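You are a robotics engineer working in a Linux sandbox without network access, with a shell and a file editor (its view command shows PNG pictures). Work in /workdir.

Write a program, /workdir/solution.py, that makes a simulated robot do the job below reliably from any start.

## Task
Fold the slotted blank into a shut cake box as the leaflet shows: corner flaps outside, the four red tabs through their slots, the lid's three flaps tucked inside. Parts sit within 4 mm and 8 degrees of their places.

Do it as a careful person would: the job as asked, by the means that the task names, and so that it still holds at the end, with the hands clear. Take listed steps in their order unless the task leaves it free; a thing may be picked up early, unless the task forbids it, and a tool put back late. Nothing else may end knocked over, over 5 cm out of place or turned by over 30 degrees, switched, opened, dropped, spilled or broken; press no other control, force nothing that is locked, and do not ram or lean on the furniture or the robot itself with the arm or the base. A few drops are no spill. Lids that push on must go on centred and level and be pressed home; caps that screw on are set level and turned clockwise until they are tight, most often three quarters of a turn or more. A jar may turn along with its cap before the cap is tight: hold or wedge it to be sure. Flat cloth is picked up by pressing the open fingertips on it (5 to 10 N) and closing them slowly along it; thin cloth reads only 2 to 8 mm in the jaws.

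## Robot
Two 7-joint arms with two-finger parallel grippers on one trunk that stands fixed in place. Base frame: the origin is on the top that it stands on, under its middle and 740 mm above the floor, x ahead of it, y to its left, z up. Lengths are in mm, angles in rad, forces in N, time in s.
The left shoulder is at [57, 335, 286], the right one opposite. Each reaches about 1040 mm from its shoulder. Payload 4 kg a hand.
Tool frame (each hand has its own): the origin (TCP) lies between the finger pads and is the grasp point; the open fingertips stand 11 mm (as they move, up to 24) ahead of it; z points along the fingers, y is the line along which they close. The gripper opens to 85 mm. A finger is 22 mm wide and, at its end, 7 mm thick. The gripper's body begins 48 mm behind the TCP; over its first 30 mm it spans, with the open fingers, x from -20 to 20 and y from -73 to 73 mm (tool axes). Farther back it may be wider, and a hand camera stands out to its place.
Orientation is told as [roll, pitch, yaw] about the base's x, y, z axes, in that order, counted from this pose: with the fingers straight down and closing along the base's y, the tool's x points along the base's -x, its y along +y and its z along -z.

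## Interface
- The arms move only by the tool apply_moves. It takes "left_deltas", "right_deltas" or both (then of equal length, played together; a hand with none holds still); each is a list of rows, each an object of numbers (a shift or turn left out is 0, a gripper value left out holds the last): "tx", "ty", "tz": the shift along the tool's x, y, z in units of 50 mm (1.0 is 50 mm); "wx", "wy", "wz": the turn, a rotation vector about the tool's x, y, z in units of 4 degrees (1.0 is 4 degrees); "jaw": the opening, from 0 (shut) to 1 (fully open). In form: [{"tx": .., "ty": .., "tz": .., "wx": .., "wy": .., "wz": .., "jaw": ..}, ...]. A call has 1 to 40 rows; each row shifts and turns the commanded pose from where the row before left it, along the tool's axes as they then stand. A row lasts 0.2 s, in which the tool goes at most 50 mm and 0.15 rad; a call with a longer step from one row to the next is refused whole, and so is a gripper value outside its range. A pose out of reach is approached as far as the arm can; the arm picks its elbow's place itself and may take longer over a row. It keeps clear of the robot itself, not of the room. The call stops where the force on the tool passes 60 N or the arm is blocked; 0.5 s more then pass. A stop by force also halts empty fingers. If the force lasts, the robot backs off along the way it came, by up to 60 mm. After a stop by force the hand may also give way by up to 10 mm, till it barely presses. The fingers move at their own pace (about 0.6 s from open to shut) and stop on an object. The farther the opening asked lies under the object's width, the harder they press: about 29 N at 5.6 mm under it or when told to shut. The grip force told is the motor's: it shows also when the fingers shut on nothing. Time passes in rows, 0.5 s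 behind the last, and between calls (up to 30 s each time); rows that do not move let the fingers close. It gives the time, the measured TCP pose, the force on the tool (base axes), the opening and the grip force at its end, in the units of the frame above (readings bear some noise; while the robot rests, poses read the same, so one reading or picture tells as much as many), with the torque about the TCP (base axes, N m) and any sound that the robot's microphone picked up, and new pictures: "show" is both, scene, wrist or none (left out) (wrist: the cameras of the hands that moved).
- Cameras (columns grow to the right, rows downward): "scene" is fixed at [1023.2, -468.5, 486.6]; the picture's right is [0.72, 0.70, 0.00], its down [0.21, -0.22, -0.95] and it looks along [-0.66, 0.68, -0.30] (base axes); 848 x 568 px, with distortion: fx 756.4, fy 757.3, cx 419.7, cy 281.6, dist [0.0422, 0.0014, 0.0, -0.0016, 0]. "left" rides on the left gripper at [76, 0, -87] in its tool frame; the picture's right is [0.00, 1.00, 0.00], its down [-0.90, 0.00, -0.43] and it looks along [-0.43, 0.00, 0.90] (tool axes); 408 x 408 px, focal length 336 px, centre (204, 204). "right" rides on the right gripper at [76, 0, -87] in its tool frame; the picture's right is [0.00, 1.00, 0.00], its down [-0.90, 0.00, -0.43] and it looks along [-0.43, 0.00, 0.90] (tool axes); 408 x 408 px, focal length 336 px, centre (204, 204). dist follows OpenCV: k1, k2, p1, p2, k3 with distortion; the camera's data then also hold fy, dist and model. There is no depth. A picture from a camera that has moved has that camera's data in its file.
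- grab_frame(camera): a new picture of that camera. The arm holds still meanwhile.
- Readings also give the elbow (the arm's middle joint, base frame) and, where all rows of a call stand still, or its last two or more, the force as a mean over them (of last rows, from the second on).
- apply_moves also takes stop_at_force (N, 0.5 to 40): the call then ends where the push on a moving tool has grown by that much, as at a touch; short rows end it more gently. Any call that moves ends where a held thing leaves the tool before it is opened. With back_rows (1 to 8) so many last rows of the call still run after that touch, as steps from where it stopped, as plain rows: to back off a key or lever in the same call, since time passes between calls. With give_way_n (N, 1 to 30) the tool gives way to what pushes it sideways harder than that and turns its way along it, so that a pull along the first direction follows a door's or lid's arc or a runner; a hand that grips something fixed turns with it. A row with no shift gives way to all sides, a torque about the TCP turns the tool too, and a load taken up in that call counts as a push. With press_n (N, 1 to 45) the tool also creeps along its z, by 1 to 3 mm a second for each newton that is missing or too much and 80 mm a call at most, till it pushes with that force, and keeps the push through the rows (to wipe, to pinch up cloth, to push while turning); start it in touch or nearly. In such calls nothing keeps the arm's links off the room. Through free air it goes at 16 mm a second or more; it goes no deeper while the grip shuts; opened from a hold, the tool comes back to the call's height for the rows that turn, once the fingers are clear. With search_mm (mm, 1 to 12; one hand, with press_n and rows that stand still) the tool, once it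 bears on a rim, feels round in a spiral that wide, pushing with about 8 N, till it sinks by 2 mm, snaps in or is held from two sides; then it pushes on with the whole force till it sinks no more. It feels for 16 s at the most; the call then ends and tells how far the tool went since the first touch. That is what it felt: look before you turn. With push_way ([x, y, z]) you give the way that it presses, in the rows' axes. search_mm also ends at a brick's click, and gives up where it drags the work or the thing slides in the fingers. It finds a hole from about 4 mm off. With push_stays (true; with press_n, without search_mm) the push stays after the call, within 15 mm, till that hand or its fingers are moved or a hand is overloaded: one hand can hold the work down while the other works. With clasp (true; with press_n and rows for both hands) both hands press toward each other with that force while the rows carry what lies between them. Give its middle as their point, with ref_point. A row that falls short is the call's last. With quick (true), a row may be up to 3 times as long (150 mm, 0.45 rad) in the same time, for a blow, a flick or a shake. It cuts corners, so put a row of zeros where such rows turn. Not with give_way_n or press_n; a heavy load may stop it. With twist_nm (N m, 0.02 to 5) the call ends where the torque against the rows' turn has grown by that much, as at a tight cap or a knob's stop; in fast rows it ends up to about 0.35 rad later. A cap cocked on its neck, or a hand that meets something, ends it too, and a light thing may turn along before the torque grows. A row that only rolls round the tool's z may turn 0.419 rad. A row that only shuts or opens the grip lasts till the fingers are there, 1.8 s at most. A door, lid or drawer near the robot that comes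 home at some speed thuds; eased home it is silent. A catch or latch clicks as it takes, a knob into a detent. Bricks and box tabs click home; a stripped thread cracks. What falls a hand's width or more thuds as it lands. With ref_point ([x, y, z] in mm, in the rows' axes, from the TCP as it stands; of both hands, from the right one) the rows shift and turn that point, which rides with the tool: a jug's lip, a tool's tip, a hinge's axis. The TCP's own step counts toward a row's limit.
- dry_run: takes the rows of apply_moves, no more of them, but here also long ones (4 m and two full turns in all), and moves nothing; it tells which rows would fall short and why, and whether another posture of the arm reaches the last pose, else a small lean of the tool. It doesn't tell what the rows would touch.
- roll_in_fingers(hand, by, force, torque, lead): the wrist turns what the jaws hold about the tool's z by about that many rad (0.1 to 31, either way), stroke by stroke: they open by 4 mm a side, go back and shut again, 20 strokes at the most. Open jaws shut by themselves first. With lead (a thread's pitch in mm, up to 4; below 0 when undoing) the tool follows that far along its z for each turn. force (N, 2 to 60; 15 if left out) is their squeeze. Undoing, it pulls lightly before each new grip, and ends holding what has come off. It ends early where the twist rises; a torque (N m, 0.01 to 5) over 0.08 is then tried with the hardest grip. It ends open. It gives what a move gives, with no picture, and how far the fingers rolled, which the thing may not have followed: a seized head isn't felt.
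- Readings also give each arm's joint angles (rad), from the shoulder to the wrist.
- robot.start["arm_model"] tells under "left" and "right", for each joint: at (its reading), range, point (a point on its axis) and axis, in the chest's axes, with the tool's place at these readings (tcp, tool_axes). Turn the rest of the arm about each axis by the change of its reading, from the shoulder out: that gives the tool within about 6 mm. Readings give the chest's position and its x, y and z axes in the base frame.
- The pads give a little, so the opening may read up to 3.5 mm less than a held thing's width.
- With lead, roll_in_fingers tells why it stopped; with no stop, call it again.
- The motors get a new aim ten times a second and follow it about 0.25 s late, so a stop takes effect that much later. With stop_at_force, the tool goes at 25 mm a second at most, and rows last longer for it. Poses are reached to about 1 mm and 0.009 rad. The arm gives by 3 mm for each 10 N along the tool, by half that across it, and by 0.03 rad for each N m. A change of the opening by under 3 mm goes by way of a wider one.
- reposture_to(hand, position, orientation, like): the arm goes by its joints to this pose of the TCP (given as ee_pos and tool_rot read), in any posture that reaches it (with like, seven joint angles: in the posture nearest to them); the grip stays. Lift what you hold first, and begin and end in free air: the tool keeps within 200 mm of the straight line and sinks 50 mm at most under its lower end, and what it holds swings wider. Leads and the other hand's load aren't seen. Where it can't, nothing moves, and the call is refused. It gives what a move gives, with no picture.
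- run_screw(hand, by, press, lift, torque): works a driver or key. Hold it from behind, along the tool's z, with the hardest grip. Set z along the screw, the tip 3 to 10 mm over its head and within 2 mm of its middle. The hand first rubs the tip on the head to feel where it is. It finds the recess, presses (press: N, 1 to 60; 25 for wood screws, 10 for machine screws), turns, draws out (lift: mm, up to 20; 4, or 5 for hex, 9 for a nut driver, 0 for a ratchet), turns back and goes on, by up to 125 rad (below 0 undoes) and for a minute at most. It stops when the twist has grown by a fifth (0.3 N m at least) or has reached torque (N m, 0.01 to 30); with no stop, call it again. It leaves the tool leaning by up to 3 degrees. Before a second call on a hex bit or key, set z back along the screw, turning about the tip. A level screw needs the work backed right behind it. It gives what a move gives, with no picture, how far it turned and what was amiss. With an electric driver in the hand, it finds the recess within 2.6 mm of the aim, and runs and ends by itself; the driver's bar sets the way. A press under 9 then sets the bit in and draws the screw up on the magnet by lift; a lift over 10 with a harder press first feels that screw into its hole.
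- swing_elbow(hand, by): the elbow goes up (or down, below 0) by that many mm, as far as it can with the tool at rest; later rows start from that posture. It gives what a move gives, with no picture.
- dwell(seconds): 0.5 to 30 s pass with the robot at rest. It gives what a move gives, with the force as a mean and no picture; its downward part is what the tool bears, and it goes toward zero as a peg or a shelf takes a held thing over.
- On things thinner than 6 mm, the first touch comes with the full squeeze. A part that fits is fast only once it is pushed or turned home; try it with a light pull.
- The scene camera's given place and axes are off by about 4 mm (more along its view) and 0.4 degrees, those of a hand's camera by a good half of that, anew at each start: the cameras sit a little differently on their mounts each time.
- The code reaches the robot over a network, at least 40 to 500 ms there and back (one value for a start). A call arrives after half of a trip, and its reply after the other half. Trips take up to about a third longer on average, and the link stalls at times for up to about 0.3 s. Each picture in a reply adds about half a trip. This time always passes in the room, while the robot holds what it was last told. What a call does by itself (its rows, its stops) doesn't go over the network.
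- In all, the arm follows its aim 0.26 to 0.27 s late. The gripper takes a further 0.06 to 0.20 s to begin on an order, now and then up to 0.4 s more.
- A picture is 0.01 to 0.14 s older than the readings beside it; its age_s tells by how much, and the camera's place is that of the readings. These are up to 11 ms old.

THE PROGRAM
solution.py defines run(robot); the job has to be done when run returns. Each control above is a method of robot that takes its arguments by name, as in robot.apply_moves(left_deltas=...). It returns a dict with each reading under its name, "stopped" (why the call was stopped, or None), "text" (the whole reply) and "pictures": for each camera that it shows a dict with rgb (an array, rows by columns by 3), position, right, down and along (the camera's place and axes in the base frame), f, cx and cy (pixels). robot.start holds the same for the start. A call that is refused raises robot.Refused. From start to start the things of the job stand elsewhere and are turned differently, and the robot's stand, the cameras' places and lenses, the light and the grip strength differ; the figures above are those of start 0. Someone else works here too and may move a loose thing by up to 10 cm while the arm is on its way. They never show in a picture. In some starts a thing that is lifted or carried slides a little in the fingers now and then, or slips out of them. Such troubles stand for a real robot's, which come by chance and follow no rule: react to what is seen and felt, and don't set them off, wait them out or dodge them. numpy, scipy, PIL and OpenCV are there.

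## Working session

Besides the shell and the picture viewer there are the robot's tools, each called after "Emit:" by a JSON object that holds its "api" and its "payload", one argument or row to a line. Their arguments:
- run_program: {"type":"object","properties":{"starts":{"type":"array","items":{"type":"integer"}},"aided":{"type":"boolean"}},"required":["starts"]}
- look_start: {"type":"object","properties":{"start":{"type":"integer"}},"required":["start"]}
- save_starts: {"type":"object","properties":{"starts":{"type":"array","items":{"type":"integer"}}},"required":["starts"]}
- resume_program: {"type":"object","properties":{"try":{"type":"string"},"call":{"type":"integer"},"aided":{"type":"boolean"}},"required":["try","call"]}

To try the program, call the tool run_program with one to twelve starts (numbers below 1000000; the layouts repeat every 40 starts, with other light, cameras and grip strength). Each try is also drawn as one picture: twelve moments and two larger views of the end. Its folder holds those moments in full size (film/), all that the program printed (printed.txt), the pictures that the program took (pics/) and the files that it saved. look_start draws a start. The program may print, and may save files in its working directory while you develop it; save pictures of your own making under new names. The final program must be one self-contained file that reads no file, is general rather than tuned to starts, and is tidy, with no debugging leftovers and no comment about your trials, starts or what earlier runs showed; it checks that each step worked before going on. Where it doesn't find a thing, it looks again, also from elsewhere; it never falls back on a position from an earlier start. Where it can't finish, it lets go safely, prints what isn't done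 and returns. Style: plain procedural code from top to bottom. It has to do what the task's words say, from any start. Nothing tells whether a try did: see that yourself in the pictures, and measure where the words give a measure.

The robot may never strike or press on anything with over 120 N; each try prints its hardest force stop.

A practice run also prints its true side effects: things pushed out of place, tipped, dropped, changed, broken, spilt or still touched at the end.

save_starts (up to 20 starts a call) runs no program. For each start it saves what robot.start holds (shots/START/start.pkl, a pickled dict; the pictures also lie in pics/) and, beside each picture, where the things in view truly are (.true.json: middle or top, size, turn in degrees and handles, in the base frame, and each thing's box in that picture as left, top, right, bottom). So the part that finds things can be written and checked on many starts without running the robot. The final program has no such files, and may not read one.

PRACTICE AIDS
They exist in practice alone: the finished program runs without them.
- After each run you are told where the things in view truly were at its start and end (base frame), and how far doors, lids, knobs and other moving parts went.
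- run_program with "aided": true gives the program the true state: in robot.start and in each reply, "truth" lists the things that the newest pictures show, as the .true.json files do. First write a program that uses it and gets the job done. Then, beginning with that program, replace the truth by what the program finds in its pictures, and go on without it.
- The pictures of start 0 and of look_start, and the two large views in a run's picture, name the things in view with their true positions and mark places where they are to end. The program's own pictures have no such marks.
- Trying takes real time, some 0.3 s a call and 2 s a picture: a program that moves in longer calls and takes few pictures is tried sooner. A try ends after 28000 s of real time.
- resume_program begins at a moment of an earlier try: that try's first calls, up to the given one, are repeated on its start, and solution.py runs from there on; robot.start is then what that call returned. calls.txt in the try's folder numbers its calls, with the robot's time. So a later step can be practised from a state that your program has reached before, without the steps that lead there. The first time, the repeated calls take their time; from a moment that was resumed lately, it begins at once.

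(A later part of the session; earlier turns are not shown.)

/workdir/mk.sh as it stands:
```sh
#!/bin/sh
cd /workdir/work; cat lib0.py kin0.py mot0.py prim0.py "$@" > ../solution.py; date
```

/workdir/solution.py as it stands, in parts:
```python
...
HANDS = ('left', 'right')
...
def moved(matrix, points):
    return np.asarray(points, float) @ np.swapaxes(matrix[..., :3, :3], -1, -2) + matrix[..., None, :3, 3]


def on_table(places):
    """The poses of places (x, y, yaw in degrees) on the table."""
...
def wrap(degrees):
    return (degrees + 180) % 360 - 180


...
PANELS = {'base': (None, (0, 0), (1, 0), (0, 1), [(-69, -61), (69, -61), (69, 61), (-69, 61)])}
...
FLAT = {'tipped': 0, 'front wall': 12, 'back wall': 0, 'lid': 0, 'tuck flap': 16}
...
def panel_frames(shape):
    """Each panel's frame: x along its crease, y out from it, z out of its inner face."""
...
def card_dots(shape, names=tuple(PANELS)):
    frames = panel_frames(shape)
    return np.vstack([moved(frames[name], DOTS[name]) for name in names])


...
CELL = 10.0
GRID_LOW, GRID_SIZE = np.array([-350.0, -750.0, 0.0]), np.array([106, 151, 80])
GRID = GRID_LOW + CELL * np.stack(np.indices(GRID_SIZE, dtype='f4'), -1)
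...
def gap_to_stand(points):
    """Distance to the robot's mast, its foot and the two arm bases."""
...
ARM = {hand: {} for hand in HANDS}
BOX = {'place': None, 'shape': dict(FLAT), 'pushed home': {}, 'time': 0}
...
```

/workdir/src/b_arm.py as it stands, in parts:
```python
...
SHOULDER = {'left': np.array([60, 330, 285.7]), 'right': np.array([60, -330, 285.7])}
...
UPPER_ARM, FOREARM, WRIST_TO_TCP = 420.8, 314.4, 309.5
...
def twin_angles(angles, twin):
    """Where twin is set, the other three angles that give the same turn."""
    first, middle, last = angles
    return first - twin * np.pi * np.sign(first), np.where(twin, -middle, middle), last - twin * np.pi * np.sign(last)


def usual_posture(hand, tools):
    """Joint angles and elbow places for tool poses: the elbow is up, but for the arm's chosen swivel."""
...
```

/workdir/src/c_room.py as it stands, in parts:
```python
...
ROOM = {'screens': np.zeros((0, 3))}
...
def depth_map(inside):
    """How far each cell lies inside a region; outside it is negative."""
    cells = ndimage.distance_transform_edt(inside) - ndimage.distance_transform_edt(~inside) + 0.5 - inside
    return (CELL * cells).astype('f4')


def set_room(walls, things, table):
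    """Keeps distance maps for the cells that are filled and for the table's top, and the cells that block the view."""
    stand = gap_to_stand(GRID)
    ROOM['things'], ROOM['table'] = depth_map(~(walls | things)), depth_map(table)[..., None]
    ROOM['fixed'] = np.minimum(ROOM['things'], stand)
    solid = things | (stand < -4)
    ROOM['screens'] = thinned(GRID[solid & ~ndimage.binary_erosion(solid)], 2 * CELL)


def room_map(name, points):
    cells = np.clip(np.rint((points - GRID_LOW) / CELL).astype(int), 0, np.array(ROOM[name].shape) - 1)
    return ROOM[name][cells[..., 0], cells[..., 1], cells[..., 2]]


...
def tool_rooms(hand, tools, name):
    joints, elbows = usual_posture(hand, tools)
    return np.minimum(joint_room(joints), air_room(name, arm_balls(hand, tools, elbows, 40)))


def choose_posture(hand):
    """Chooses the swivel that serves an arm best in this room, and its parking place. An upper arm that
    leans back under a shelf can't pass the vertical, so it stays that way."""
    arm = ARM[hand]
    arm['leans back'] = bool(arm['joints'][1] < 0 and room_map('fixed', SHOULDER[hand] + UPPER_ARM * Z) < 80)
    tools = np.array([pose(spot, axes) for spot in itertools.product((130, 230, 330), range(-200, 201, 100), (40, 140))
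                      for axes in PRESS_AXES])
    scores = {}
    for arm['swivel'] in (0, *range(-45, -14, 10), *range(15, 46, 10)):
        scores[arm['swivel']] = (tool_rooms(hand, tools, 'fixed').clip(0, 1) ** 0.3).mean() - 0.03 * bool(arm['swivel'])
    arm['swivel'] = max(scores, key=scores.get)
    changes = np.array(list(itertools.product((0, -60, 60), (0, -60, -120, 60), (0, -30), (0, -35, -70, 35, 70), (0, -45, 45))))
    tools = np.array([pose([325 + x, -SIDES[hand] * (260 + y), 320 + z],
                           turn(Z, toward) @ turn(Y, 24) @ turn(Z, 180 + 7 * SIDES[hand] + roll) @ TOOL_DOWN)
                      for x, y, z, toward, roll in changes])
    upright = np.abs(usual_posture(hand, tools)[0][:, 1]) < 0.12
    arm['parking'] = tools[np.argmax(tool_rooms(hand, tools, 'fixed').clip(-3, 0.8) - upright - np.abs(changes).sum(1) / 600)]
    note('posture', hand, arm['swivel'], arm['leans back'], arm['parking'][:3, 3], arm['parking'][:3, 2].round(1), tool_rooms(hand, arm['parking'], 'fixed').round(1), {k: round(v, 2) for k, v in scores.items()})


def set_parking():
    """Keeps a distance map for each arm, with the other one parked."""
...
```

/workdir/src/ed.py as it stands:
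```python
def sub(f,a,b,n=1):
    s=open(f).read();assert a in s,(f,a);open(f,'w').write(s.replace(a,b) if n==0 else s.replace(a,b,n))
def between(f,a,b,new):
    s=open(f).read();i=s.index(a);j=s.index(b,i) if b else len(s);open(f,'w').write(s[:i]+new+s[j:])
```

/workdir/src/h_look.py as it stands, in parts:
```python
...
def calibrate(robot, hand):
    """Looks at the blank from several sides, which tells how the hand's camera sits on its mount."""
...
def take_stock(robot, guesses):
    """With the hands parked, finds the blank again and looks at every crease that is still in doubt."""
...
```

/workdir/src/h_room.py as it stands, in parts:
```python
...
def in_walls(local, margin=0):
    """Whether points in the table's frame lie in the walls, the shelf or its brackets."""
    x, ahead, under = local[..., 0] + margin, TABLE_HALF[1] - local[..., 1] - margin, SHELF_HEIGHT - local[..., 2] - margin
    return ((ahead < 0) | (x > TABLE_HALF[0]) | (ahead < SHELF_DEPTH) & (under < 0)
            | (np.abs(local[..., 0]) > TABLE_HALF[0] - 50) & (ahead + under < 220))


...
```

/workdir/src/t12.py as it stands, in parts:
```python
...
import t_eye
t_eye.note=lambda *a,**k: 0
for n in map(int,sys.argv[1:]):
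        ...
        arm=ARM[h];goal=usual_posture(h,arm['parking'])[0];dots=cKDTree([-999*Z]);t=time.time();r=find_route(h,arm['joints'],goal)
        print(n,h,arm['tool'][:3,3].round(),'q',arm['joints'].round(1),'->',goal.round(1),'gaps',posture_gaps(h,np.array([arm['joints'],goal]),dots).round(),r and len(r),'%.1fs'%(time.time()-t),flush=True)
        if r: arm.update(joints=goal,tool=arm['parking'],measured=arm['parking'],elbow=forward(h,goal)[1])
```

```bash
cd /workdir/src; python - <<'E'
from ed import *
sub('b_arm.py',"return first - twin * np.pi * np.sign(first), np.where(twin, -middle, middle), last - twin * np.pi * np.sign(last)","return first - twin * np.copysign(np.pi, first), np.where(twin, -middle, middle), last - twin * np.copysign(np.pi, last)")
sub('t12.py',"t_eye.note=lambda *a,**k: 0","t_eye.note=lambda *a,**k: a[1]=='left' and print(*a[:7],{k:float(v) for k,v in a[7].items()})")
sub('t12.py',"        print(n,h,","        if h=='left': print(n,h,")
E
(OMP_NUM_THREADS=1 python t12.py 1 3 4 6 7 9 > ../work/o1.txt 2>&1 &) ; OMP_NUM_THREADS=1 python t12.py 21 22 30 36 38  > ../work/o2.txt 2>&1; sleep 9; cat ../work/o1.txt ../work/o2.txt | cut -c1-250
```

```text
posture left 0 True [325. 260. 290.] [-0.4  0.  -0.9] -0.9 {0: 0.0, -45: -0.03, -35: -0.03, -25: -0.02, -15: -0.02, 15: -0.02, 25: -0.01, 35: -0.01, 45: -0.01}
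1 left [373. 336. 320.] q [-2.  -0.7 -1.2  1.8 -0.6  1.7 -2.2] -> [-3.  -0.3 -3.1  1.7 -0.1  1.6 -0. ] gaps [  4. -17.] None 3.2s
posture left 0 True [325. 200. 320.] [-0.4  0.  -0.9] -0.9 {0: 0.0, -45: -0.03, -35: -0.03, -25: -0.03, -15: -0.03, 15: -0.03, 25: -0.03, 35: -0.03, 45: -0.03}
3 left [364. 258. 320.] q [-1.8 -0.8 -1.1  1.8 -0.7  1.7 -2.4] -> [-2.8 -0.3 -3.1  1.6 -0.1  1.7 -0.2] gaps [  7. -17.] 5 0.6s
posture left 0 True [325. 260. 290.] [-0.4  0.  -0.9] -0.9 {0: 0.0, -45: -0.03, -35: -0.03, -25: -0.03, -15: -0.03, 15: -0.03, 25: -0.03, 35: -0.03, 45: -0.03}
4 left [374. 335. 320.] q [-1.9 -0.4 -1.4  1.8 -0.4  1.4 -2.6] -> [-3.  -0.3 -3.1  1.7 -0.1  1.6 -0. ] gaps [-15. -17.] None 3.9s
posture left 0 True [325. 260. 290.] [-0.4  0.  -0.9] -0.9 {0: 0.0, -45: -0.02, -35: -0.02, -25: -0.02, -15: -0.02, 15: -0.02, 25: -0.01, 35: -0.01, 45: -0.01}
6 left [364. 258. 320.] q [-1.8 -0.7 -1.2  1.8 -0.6  1.7 -2.5] -> [-3.  -0.3 -3.1  1.7 -0.1  1.6 -0. ] gaps [ 37. -17.] None 2.9s
posture left 0 True [325. 200. 320.] [-0.4  0.  -0.9] -0.9 {0: 0.0, -45: -0.03, -35: -0.03, -25: -0.03, -15: -0.03, 15: -0.03, 25: -0.03, 35: -0.03, 45: -0.03}
7 left [364. 258. 320.] q [-1.7 -0.6 -1.3  1.8 -0.5  1.5 -2.6] -> [-2.8 -0.3 -3.1  1.6 -0.1  1.7 -0.2] gaps [ -7. -23.] None 3.1s
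posture left 0 True [325. 200. 320.] [-0.4  0.  -0.9] -0.9 {0: 0.0, -45: -0.03, -35: -0.03, -25: -0.03, -15: -0.03, 15: -0.03, 25: -0.03, 35: -0.03, 45: -0.03}
9 left [374. 336. 320.] q [ 1.9 -0.5  1.3  1.8  0.5  1.5  2.5] -> [-2.8 -0.3 -3.1  1.6 -0.1  1.7 -0.2] gaps [-32. -17.] None 5.8s
posture left 0 True [325. 200. 320.] [-0.4  0.  -0.9] -0.9 {0: 0.0, -45: -0.03, -35: -0.03, -25: -0.03, -15: -0.03, 15: -0.03, 25: -0.03, 35: -0.03, 45: -0.03}
21 left [364. 258. 320.] q [-1.7 -0.5 -1.3  1.8 -0.5  1.5 -2.7] -> [-2.8 -0.3 -3.1  1.6 -0.1  1.7 -0.2] gaps [  7. -17.] None 3.1s
posture left 0 True [325. 200. 320.] [-0.4  0.  -0.9] -0.9 {0: 0.0, -45: -0.03, -35: -0.03, -25: -0.03, -15: -0.03, 15: -0.03, 25: -0.03, 35: -0.03, 45: -0.03}
22 left [364. 258. 320.] q [-1.7 -0.6 -1.2  1.8 -0.6  1.6 -2.6] -> [-2.8 -0.3 -3.1  1.6 -0.1  1.7 -0.2] gaps [  1. -23.] None 3.5s
posture left 0 True [325. 260. 290.] [-0.4  0.  -0.9] -0.9 {0: 0.0, -45: -0.02, -35: -0.02, -25: -0.01, -15: -0.02, 15: -0.02, 25: -0.02, 35: -0.02, 45: -0.02}
30 left [374. 335. 320.] q [-2.  -0.6 -1.2  1.8 -0.6  1.6 -2.3] -> [-3.  -0.3 -3.1  1.7 -0.1  1.6 -0. ] gaps [ -4. -17.] None 3.8s
posture left 0 True [325. 200. 320.] [-0.4  0.  -0.9] -0.9 {0: 0.0, -45: -0.03, -35: -0.03, -25: -0.03, -15: -0.03, 15: -0.03, 25: -0.03, 35: -0.03, 45: -0.03}
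36 left [374. 336. 320.] q [ 1.9 -0.5  1.3  1.8  0.5  1.5  2.5] -> [-2.8 -0.3 -3.1  1.6 -0.1  1.7 -0.2] gaps [-32. -17.] None 5.3s
posture left 0 True [325. 200. 320.] [-0.4  0.  -0.9] -0.9 {0: 0.0, -45: -0.03, -35: -0.03, -25: -0.03, -15: -0.03, 15: -0.03, 25: -0.03, 35: -0.03, 45: -0.03}
38 left [364. 258. 320.] q [-1.6 -0.4 -1.4  1.8 -0.4  1.4 -2.8] -> [-2.8 -0.3 -3.1  1.6 -0.1  1.7 -0.2] gaps [  1. -17.] None 3.3s
```

```bash
cd /workdir/src; python - <<'E'
from ed import *
sub('c_room.py',"    ROOM['fixed'] = np.minimum(ROOM['things'], stand)\n","    ROOM['fixed'], ROOM['walls'] = np.minimum(ROOM['things'], stand), np.minimum(depth_map(~walls), stand)\n")
sub('c_room.py',"(tool_rooms(hand, tools, 'fixed').clip(0, 1) ** 0.3)","(tool_rooms(hand, tools, 'walls').clip(0, 1) ** 0.3)")
sub('c_room.py',"room_map('fixed', SHOULDER[hand] + UPPER_ARM * Z) < 80","room_map('walls', SHOULDER[hand] + UPPER_ARM * Z) < 80")
E
(OMP_NUM_THREADS=1 python t12.py 1 3 4 6 7 9 0 19 > ../work/o1.txt 2>&1 &) ; OMP_NUM_THREADS=1 python t12.py 21 22 30 36 38 2 14 28 > ../work/o2.txt 2>&1; sleep 9; cat ../work/o1.txt ../work/o2.txt | cut -c1-250
```

```text
posture left -25 True [265. 260. 320.] [-0.1  0.4 -0.9] 0.8 {0: 0.0, -45: 0.5, -35: 0.57, -25: 0.57, -15: 0.31, 15: 0.25, 25: 0.47, 35: 0.48, 45: 0.42}
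1 left [373. 336. 320.] q [-2.  -0.7 -1.2  1.8 -0.6  1.7 -2.2] -> [-1.2 -0.3 -1.5  1.9  0.   1.5  1.1] gaps [ 4. 23.] 2 0.0s
posture left -35 True [325. 200. 320.] [-0.3  0.2 -0.9] 0.8 {0: 0.0, -45: 0.49, -35: 0.56, -25: 0.54, -15: 0.27, 15: 0.24, 25: 0.46, 35: 0.45, 45: 0.39}
3 left [364. 258. 320.] q [-1.8 -0.8 -1.1  1.8 -0.7  1.7 -2.4] -> [-1.9 -0.5 -1.9  1.6 -0.2  1.8  0.7] gaps [ 7. 23.] 3 0.2s
posture left -25 True [385. 200. 320.] [-0.3  0.2 -0.9] 0.8 {0: 0.0, -45: 0.49, -35: 0.56, -25: 0.56, -15: 0.3, 15: 0.24, 25: 0.47, 35: 0.47, 45: 0.42}
4 left [374. 335. 320.] q [-1.9 -0.4 -1.4  1.8 -0.4  1.4 -2.6] -> [-2.2 -0.5 -2.3  1.4 -0.2  1.8  0.6] gaps [-15.  23.] 3 0.1s
posture left -25 True [265. 260. 320.] [-0.1  0.4 -0.9] 0.8 {0: 0.0, -45: 0.5, -35: 0.57, -25: 0.57, -15: 0.31, 15: 0.24, 25: 0.47, 35: 0.48, 45: 0.42}
6 left [364. 258. 320.] q [-1.8 -0.7 -1.2  1.8 -0.6  1.7 -2.5] -> [-1.2 -0.3 -1.5  1.9  0.   1.5  1.1] gaps [37. 20.] 2 0.0s
posture left -35 True [325. 200. 320.] [-0.3  0.2 -0.9] 0.8 {0: 0.0, -45: 0.48, -35: 0.55, -25: 0.53, -15: 0.26, 15: 0.24, 25: 0.45, 35: 0.44, 45: 0.38}
7 left [364. 258. 320.] q [-1.7 -0.6 -1.3  1.8 -0.5  1.5 -2.6] -> [-1.9 -0.5 -1.9  1.6 -0.2  1.8  0.7] gaps [-7. 23.] 3 0.1s
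posture left -35 True [325. 260. 320.] [-0.1  0.4 -0.9] 0.8 {0: 0.0, -45: 0.49, -35: 0.56, -25: 0.56, -15: 0.28, 15: 0.24, 25: 0.46, 35: 0.47, 45: 0.42}
9 left [374. 336. 320.] q [ 1.9 -0.5  1.3  1.8  0.5  1.5  2.5] -> [-1.6 -0.4 -1.7  1.7 -0.1  1.5  1.3] gaps [-32.  27.] None 4.0s
posture left 0 False [325. 260. 320.] [-0.4  0.  -0.9] 0.9 {0: 0.68, -45: 0.51, -35: 0.58, -25: 0.62, -15: 0.64, 15: 0.66, 25: 0.65, 35: 0.65, 45: 0.65}
0 left [428. 619. 320.] q [-0.5  0.4  0.2  1.3 -0.1  1.4 -2.4] -> [ 0.2  0.2  0.   1.6 -0.1  1.7 -0. ] gaps [71. 33.] 2 0.0s
posture left 0 False [325. 260. 320.] [-0.4  0.  -0.9] 0.8 {0: 0.68, -45: 0.51, -35: 0.58, -25: 0.62, -15: 0.64, 15: 0.66, 25: 0.65, 35: 0.65, 45: 0.65}
19 left [501. 210. 320.] q [-0.2  0.4 -0.8  1.4  0.3  1.4  2.6] -> [ 0.2  0.2  0.   1.6 -0.1  1.7 -0. ] gaps [41. 29.] 2 0.0s
posture left -35 True [325. 200. 320.] [-0.3  0.2 -0.9] 0.8 {0: 0.0, -45: 0.49, -35: 0.56, -25: 0.54, -15: 0.27, 15: 0.24, 25: 0.46, 35: 0.45, 45: 0.39}
21 left [364. 258. 320.] q [-1.7 -0.5 -1.3  1.8 -0.5  1.5 -2.7] -> [-1.9 -0.5 -1.9  1.6 -0.2  1.8  0.7] gaps [ 7. 23.] 3 0.1s
posture left -35 True [325. 200. 320.] [-0.3  0.2 -0.9] 0.8 {0: 0.0, -45: 0.48, -35: 0.55, -25: 0.54, -15: 0.27, 15: 0.24, 25: 0.45, 35: 0.44, 45: 0.38}
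22 left [364. 258. 320.] q [-1.7 -0.6 -1.2  1.8 -0.6  1.6 -2.6] -> [-1.9 -0.5 -1.9  1.6 -0.2  1.8  0.7] gaps [ 1. 23.] 3 0.1s
posture left -25 True [265. 260. 320.] [-0.1  0.4 -0.9] 0.8 {0: 0.0, -45: 0.5, -35: 0.57, -25: 0.57, -15: 0.31, 15: 0.24, 25: 0.47, 35: 0.48, 45: 0.42}
30 left [374. 335. 320.] q [-2.  -0.6 -1.2  1.8 -0.6  1.6 -2.3] -> [-1.2 -0.3 -1.5  1.9  0.   1.5  1.1] gaps [-4. 20.] 3 0.2s
posture left -35 True [325. 260. 320.] [-0.1  0.4 -0.9] 0.8 {0: 0.0, -45: 0.49, -35: 0.56, -25: 0.56, -15: 0.28, 15: 0.24, 25: 0.46, 35: 0.47, 45: 0.42}
36 left [374. 336. 320.] q [ 1.9 -0.5  1.3  1.8  0.5  1.5  2.5] -> [-1.6 -0.4 -1.7  1.7 -0.1  1.5  1.3] gaps [-32.  27.] None 3.3s
posture left -35 True [325. 200. 320.] [-0.3  0.2 -0.9] 0.8 {0: 0.0, -45: 0.48, -35: 0.55, -25: 0.54, -15: 0.27, 15: 0.24, 25: 0.45, 35: 0.45, 45: 0.39}
38 left [364. 258. 320.] q [-1.6 -0.4 -1.4  1.8 -0.4  1.4 -2.8] -> [-1.9 -0.5 -1.9  1.6 -0.2  1.8  0.7] gaps [ 1. 23.] 3 0.2s
posture left 0 False [325. 260. 320.] [-0.4  0.  -0.9] 0.8 {0: 0.68, -45: 0.51, -35: 0.58, -25: 0.62, -15: 0.64, 15: 0.66, 25: 0.65, 35: 0.65, 45: 0.65}
2 left [474. 266. 320.] q [-0.3  0.3 -0.7  1.5  0.2  1.4  2.8] -> [ 0.2  0.2  0.   1.6 -0.1  1.7 -0. ] gaps [38. 29.] 2 0.0s
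posture left 0 False [325. 260. 320.] [-0.4  0.  -0.9] 2.3 {0: 0.68, -45: 0.51, -35: 0.58, -25: 0.62, -15: 0.64, 15: 0.66, 25: 0.65, 35: 0.65, 45: 0.65}
14 left [452. 471. 320.] q [ 0.2  0.3  0.7  1.5 -0.2  1.4 -2.6] -> [ 0.2  0.2  0.   1.6 -0.1  1.7 -0. ] gaps [81. 81.] 2 0.0s
posture left 0 False [325. 260. 320.] [-0.4  0.  -0.9] 0.8 {0: 0.68, -45: 0.51, -35: 0.58, -25: 0.62, -15: 0.64, 15: 0.65, 25: 0.65, 35: 0.65, 45: 0.65}
28 left [453. -77. 343.] q [ 0.9  0.6  0.1  0.8 -0.1  1.7  2.4] -> [ 0.2  0.2  0.   1.6 -0.1  1.7 -0. ] gaps [25. 21.] 2 0.0s
```

```bash
cd /workdir/src; python - <<'E'
from ed import *
sub('c_room.py',"""        scores[arm['swivel']] = (tool_rooms(hand, tools, 'walls').clip(0, 1) ** 0.3).mean() - 0.03 * bool(arm['swivel'])
""","""        other_side = arm['leans back'] and np.median(usual_posture(hand, tools)[0][:, 2]) * arm['joints'][2] < 0
        scores[arm['swivel']] = (tool_rooms(hand, tools, 'walls').clip(0, 1) ** 0.3).mean() - 0.03 * bool(arm['swivel']) - other_side
""")
sub('c_room.py',"can't pass the vertical, so it stays that way.","can't pass the vertical, so it stays that way, with the elbow on the same side.")
E
python t12.py 9 36 49 76 | cut -c1-250; cat dev_fake.py dev_room.py t_load.py
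```

```text
posture left 35 True [325. 260. 320.] [-0.1  0.4 -0.9] 0.5 {0: -1.0, -45: -0.51, -35: -0.44, -25: -0.44, -15: -0.72, 15: 0.24, 25: 0.46, 35: 0.47, 45: 0.42}
9 left [374. 336. 320.] q [ 1.9 -0.5  1.3  1.8  0.5  1.5  2.5] -> [ 2.7 -0.4  1.7  1.7  0.5  1.8  0.3] gaps [-32.  13.] 4 0.2s
posture left 35 True [325. 260. 320.] [-0.1  0.4 -0.9] 0.5 {0: -1.0, -45: -0.51, -35: -0.44, -25: -0.44, -15: -0.72, 15: 0.24, 25: 0.46, 35: 0.47, 45: 0.42}
36 left [374. 336. 320.] q [ 1.9 -0.5  1.3  1.8  0.5  1.5  2.5] -> [ 2.7 -0.4  1.7  1.7  0.5  1.8  0.3] gaps [-32.  13.] 3 0.2s
posture left -35 True [325. 260. 320.] [-0.1  0.4 -0.9] 0.8 {0: 0.0, -45: 0.49, -35: 0.56, -25: 0.56, -15: 0.28, 15: -0.76, 25: -0.53, 35: -0.53, 45: -0.58}
49 left [374. 335. 320.] q [-2.  -0.7 -1.2  1.8 -0.6  1.6 -2.3] -> [-1.6 -0.4 -1.7  1.7 -0.1  1.5  1.3] gaps [-23.  29.] 4 0.3s
posture left -35 True [325. 260. 320.] [-0.1  0.4 -0.9] 0.8 {0: 0.0, -45: 0.5, -35: 0.57, -25: 0.57, -15: 0.29, 15: -0.76, 25: -0.53, 35: -0.52, 45: -0.58}
76 left [374. 335. 320.] q [-2.  -0.6 -1.2  1.8 -0.6  1.6 -2.4] -> [-1.6 -0.4 -1.7  1.7 -0.1  1.5  1.3] gaps [-10.  29.] 3 0.1s
import sys,time,json,pickle,os
os.chdir('/workdir/src')
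for f in 'a_geo b_arm c_room d_move e_ways f_jobs g_plan h_look dev_room i_run'.split(): exec(compile(open(f+'.py').read(),f+'.py','exec'))
sys.path.insert(0,'../work');from room import things
EDGE={0:300,8:390,13:300,14:200,15:250,16:300,23:300,25:300,29:300,32:300,34:300,37:300,39:300}
class Refused(Exception): pass
class Fake:
    Refused=Refused
    def __init__(s,n):
        s.n=n;s.start=pickle.load(open(f'../shots/{n}/start.pkl','rb'));s.start['time']=0;s.t=0;s.rep=0
        s.q={h:np.array(s.start[h+'_joint angles']) for h in HANDS};s.open={h:85 for h in HANDS}
        s.T={h:pose(s.start[h+'_ee_pos'],Rotation.from_euler('xyz',s.start[h+'_tool_rot']).as_matrix()@TOOL_DOWN) for h in HANDS}
    def reply(s,text=''):
        r={'text':text,'stopped':None,'time':s.t,'pictures':{'left':1,'right':1}}
        for h in HANDS:
            r.update({h+'_ee_pos':s.T[h][:3,3],h+'_tool_rot':Rotation.from_matrix(s.T[h][:3,:3]@TOOL_DOWN).as_euler('xyz'),h+'_joint angles':s.q[h],h+'_elbow':forward(h,s.q[h])[1],h+'_wrist_force':np.array([0,0,22.])*(ARM[h].get('way') is not None),h+'_opening':s.open[h]})
        return r
    def apply_moves(s,**k):
        s.t+=0.9
        for h in HANDS:
            for r in k.get(h+'_deltas',[]):
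                s.t+=0.2
                G=s.T[h]@pose(50*np.array([r['tx'],r['ty'],r['tz']]),Rotation.from_rotvec(4*np.array([r['wx'],r['wy'],r['wz']]),degrees=True).as_matrix())
                for T in between(s.T[h],G,22,0.07): s.q[h]=joint_step(h,joint_step(h,s.q[h],T),T)
                s.T[h]=G
                if 'jaw' in r: s.open[h]=85*r['jaw']
                if (s.q[h]<JOINT_LOW).any() or (s.q[h]>JOINT_HIGH).any():
                    import traceback;print(s.q[h].round(2),G[:3,3].round(),[f.name for f in traceback.extract_stack()][3:]);return s.reply('out of reach')
        return s.reply()
    def swing_elbow(s,hand,by):
        s.t+=3;q,e=elbow_up(hand,s.T[hand]);d=s.q[hand]-q
        q=q+d*min(1,28/np.linalg.norm(forward(hand,s.q[hand])[1]-e))
        for i in range(4): q=joint_step(hand,q,s.T[hand])
        s.q[hand]=q;return s.reply()
    def reposture_to(s,hand,position,orientation,like):
        s.t+=10;s.rep+=1;s.T[hand]=pose(position,Rotation.from_euler('xyz',orientation).as_matrix()@TOOL_DOWN);s.q[hand]=np.array(like);return s.reply()
rng=np.random.default_rng(1);LOG=[]
def note(*a,loud=0):
    if loud: print('   ',*a)
    LOG.append(' '.join(map(str,a)))
    if V: print('%4.0f'%(time.time()-T0),LOG[-1])
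def note_way(ways,*name): ways[-1]['name']=name
def checkpoint(robot): pass
def aim(*a): pass
def inspect(*a): pass
def note_heard(r): pass
CAMERA={}
def calibrate(robot,hand):
    if hand not in CAMERA:
        used=CAMERA[hand]=[]
        for distance in (260,140,260,140): view_from(robot,hand,moved(on_table(BOX['place']),[[0,30,0]])[0],distance,used)
        note('calib',hand,len(used),['%.1f'%apart(used[0],u)[1] for u in used]);park(robot,hand)
def take_stock(robot,o): robot.t+=2;BOX['place']=BOX['place']+rng.normal(0,1,3)*[1,1,0.3]
def survey(robot):
    th=things(robot.n);true_room(th.values(),EDGE.get(robot.n));b=th['sturdy cake box']
    BOX.update(place=np.array([*b['centre'][:2],b['yaw']]),shape=dict(FLAT))
    for h in sorted(HANDS,key=lambda h:apart(ARM[h]['tool'],PARK[OTHER[h]])[0]): park(robot,h)
V=len(sys.argv)==2
for n in map(int,sys.argv[1:]):
    T0=time.time();LOG.clear();CAMERA.clear();BOX['pushed home'].clear();r=Fake(n);run(r)
    print(n,'cpu %.0f robot %.0f'%(time.time()-T0,r.t),'repostures',r.rep,'carries',sum(l.startswith('carry') for l in LOG),'min score',min([l[-4:] for l in LOG if '_job' in l] or '-'),'last:',[l for l in LOG if 'stroke' not in l][-1:],flush=True)
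def true_room(things, table=None):
    filled = np.zeros(GRID_SIZE, bool)
    for t in things:
        if 'leaflet' in t['name']:
            L = (GRID - [t['centre'][0], t['centre'][1], 0]) @ turn(Z, t['yaw'])
            filled |= (np.abs(L[..., 0]) < 212) & (np.abs(L[..., 1]) < 100) & (L[..., 2] < np.clip((L[..., 1] + 100) * 2.4, 10, 268))
        if 't-shirt' in t['name']:
            filled |= (np.hypot(GRID[..., 0] - t['centre'][0], GRID[..., 1] - t['centre'][1]) < 115) & (GRID[..., 2] < 150)
    filled |= (np.abs(GRID[..., 1]) > 540) | (GRID[..., 0] > 580) | (GRID[..., 0] + GRID[..., 1] > 800)
    set_room(filled, GRID[:, :, 0, 0] < (table or 600))


import sys,os,pickle,zlib,time
os.chdir('/workdir/src')
for f in 'a_geo b_arm c_room d_move e_ways f_jobs g_plan dev_room i_run'.split(): exec(compile(open(f+'.py').read(),f+'.py','exec'))
def note(*a): print(*a)
def note_way(ways,*name): ways[-1]['name']=name
KEEP={}
def load(d,c):
    for n,v in pickle.loads(zlib.decompress(open(f'../runs/{d}/state_{c:03d}.z','rb').read())).items(): globals().setdefault(n,{}).update(v)
    set_room(np.unpackbits(KEEP['room'][0])[:GRID_SIZE.prod()].reshape(GRID_SIZE).astype(bool), KEEP['room'][1])
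np.set_printoptions(suppress=True,precision=2,linewidth=170)
```

```bash
cd /workdir/src; cat > mk.py <<'E'
"""mk.py [final] [quiet] [resume=dir:call] [extra=file]  -> ../solution.py"""
import sys,os,base64,re
os.chdir('/workdir/src');A=dict((a.split('=')+[1])[:2] for a in sys.argv[1:])
parts='a_geo b_arm c_room d_move e_ways f_jobs g_plan h_eye h_card h_room h_look i_run'.split()
text='\n\n\n'.join(open(p+'.py').read().strip('\n') for p in parts)+'\n'
if 'final' in A:
    text=re.sub(r'(?m)^ *(note|note_\w+|checkpoint)\(.*\n','',text)
else:
    res=None
    if 'resume' in A:
        d,c=A['resume'].split(':');res=(int(c),base64.b64encode(open(f'../runs/{d}/state_{int(c):03d}.z','rb').read()).decode())
    text+=f"\nLOUD = {'quiet' not in A}\nRESUME = {res!r}\n"
    text+=open('dev_log.py').read()
    if 'extra' in A: text+=open(A['extra']).read()
compile(text,'s','exec');open('../solution.py','w').write(text);print(len(text.split('\n')),'lines');os.system('date')
E
cat > dev_log.py <<'E'


# ---------------------------------------------------------------- DEV logging and resuming
import base64, pickle, zlib, time, traceback
from scipy.optimize import least_squares
np.set_printoptions(suppress=True, precision=2, linewidth=200)
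DEV = {'calls': 0, 'time': 0, 'saved': -1, 'log': open('log.txt', 'w'), 'true': None, 'now': {}, 'maps': 0, 'legs': 0, 't0': time.time()}
KEEP = {}
PIVOT = {'left wall': 0, 'right wall': 0, 'front wall': 0, 'back wall': 0, 'lid': 0, 'tuck flap': 0}
PIVOT.update({n: 33.9 for n in PANELS if 'corner' in n})


def note(*words, loud=None):
    line = '%3d %4.0f ' % (DEV['calls'], DEV['time']) + ' '.join(map(str, words))
    DEV['log'].write(line + '\n'); DEV['log'].flush()
    if loud:
        print(line)


def brief(name):
    return ''.join(w[0] for w in name.split())


def angles(shape):
    return ' '.join('%s%.0f' % (brief(n), a) for n, a in shape.items())


def note_heard(reply):
    for line in reply['text'].split('\n'):
        if 'heard' in line: note('   ', line)


def note_way(ways, *name):
    ways[-1]['name'] = name


def note_fit(view, fitting, agree, clash):
    DEV['fit'] = '%d/%d clash %.2f' % (fitting.sum(), len(fitting), clash / max(agree, 1))


def note_room(local, things, views):
    DEV['maps'] += 1
    h = (things * (GRID[..., 2] + 10)).max(2)
    im = np.dstack([(np.abs(local[:, :, 0, :2]) < TABLE_HALF).all(-1) * 90, h * .9, h * .9]).astype('u1')
    im[in_walls(local[:, :, 10])], im[gap_to_stand(GRID[:, :, 5]) < 0] = 60, (255, 0, 255)
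    if BOX['place'] is not None:
        for x, y, _ in np.rint((moved(on_table(BOX['place']), card_dots(BOX['shape'])) - GRID_LOW) / CELL).astype(int): im[x, y] = (0, 140, 255)
    cv2.imwrite('map%d.png' % DEV['maps'], cv2.resize(im[::-1, ::-1], None, fx=3, fy=3, interpolation=0))
    note('room', len(views), 'views, origin in table frame', local[35, 75, 0].round(), 'yaw %.0f' % np.degrees(np.arctan2(*(local[36, 75, 0] - local[35, 75, 0])[1::-1])))


def note_leg(hand, joints, reply):
    note_heard(reply)
    off = np.abs(ARM[hand]['joints'] - joints).max()
    if off > 0.1 or reply['stopped']: note('      leg', hand, 'off %.2f' % off, (ARM[hand]['joints'] - joints).round(2), reply['stopped'])


def note_route(hand, route, postures):
    if len(postures) > 3: note('      route', hand, len(route), len(postures))


def from_truth(truth):
    seen = {t['name'][16:] or 'box': t for t in truth if 'sturdy' in t['name']}
    DEV['now'].update({n: t['now'] for n, t in seen.items() if 'now' in t})
    shape = {**BOX['shape'], **DEV['now']}
    names = [n for n in seen if n in PIVOT]
    def miss(p):
        frames = panel_frames({**shape, 'tipped': p[3]})
        spots = [moved(on_table(p[:3]) @ frames[n], [[PIVOT[n], 0, 0]])[0] - seen[n]['pivot'] for n in names]
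        if 'box' in seen:
            spots.append(moved(on_table(p[:3]) @ frames['base'], [[0, 0, 0]])[0] - seen['box']['centre'])
        return np.r_[np.ravel(spots), 0.001 * (p - first)]
    if DEV['true'] is None and 'box' in seen:
        DEV['true'] = np.array([*seen['box']['centre'][:2], seen['box']['yaw'], BOX['shape']['tipped']]) if not RESUME else np.r_[BOX['place'], BOX['shape']['tipped']]
    if DEV['true'] is not None and len(names) > 2:
        first = DEV['true']
        DEV['true'] = least_squares(miss, first).x


class Counted:
    def __init__(self, robot):
        self.robot, self.start, self.Refused = robot, robot.start, robot.Refused
        DEV['reply'] = robot.start

    def __getattr__(self, name):
        def call(*a, **k):
            DEV['calls'] += 1
            reply = getattr(self.robot, name)(*a, **k)
            DEV['time'] = reply.get('time', DEV['time'])
            DEV['reply'] = reply
            return reply
        return call


def checkpoint(robot):
    if DEV['saved'] != DEV['calls']:
        DEV['saved'], KEEP['bare'] = DEV['calls'], ROOM['bare']
        state = {name: globals()[name] for name in ('ARM', 'BOX', 'KEEP', 'LENS', 'DOUBT')}
        open('state_%03d.z' % DEV['calls'], 'wb').write(zlib.compress(pickle.dumps(state)))
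        note('STATE', BOX['place'].round(), angles(BOX['shape']), 'real %.0f' % (time.time() - DEV['t0']))
        if DEV['now']: note(' TRUE', DEV['true'].round(), angles({n: DEV['now'][n] for n in FLAT if n in DEV['now']}))


plain = {name: globals()[name] for name in ('run', 'wake_up', 'set_room', 'take_view', 'observe')}


def take_view(picture, camera):
    if 'truth' in DEV['reply']: from_truth(DEV['reply']['truth'])
    shot = dict(camera=camera, picture={**picture, 'rgb': cv2.imencode('.png', picture['rgb'])[1].tobytes()}, place=BOX['place'], shape=dict(BOX['shape']),
                true=DEV['true'], now=dict(DEV['now']), call=DEV['calls'], kind=traceback.extract_stack()[-3].name,
                arms={h: {k: v for k, v in ARM[h].items() if k != 'way'} for h in HANDS},
                errors={c: LENS[c]['error'] for c in CAMERAS}, doubt=DOUBT)
    pickle.dump(shot, open('shot_%03d_%s.pkl' % (DEV['calls'], camera), 'wb'))
    return plain['take_view'](picture, camera)


def observe(view, scan):
    before, ok = BOX['place'], plain['observe'](view, scan)
    words = [traceback.extract_stack()[-2].name, view['camera'], 'ok' if ok else 'MISFIT', DEV['fit'], 'shift', (BOX['place'] - before).round(1)]
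    if DEV['true'] is not None:
        error = BOX['place'] - DEV['true'][:3]
        error[2] = wrap(error[2])
        words += ['err', error.round(1), angles({n: BOX['shape'][n] - a for n, a in DEV['now'].items() if abs(BOX['shape'][n] - a) > 3 + 3 * ('tab' in n)})]
    note('    see', *words, *(['unseen', *map(brief, DOUBT['unseen'])] * bool(DOUBT['unseen'])))
    return ok


def set_room(walls, things, table):
    KEEP['room'] = (np.packbits(walls), np.packbits(things), table)
    plain['set_room'](walls, things, table)


def restore(state):
    for name, value in pickle.loads(zlib.decompress(state)).items():
        globals()[name].update(value)
    ROOM['bare'] = KEEP['bare']
    set_room(*[np.unpackbits(bits)[:GRID_SIZE.prod()].reshape(GRID_SIZE).astype(bool) for bits in KEEP['room'][:2]], KEEP['room'][2])
    set_parking()


def wake_up(robot):
    if not RESUME:
        return plain['wake_up'](robot)
    DEV['calls'] = DEV['saved'] = RESUME[0]
    restore(base64.b64decode(RESUME[1]))


def run(robot):
    try:
        plain['run'](Counted(robot))
    except Exception:
        note(traceback.format_exc()[-1500:], loud=True)
    if BOX['place'] is not None: note('end', angles(BOX['shape']), loud=True)
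E
cat > x_survey.py <<'E'


def fold_box(robot):
    checkpoint(robot)
    for hand in HANDS:
        calibrate(robot, hand)
    take_stock(robot, [])
    checkpoint(robot)
E
python mk.py extra=x_survey.py
```

```text
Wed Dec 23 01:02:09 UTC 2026
2161 lines
```

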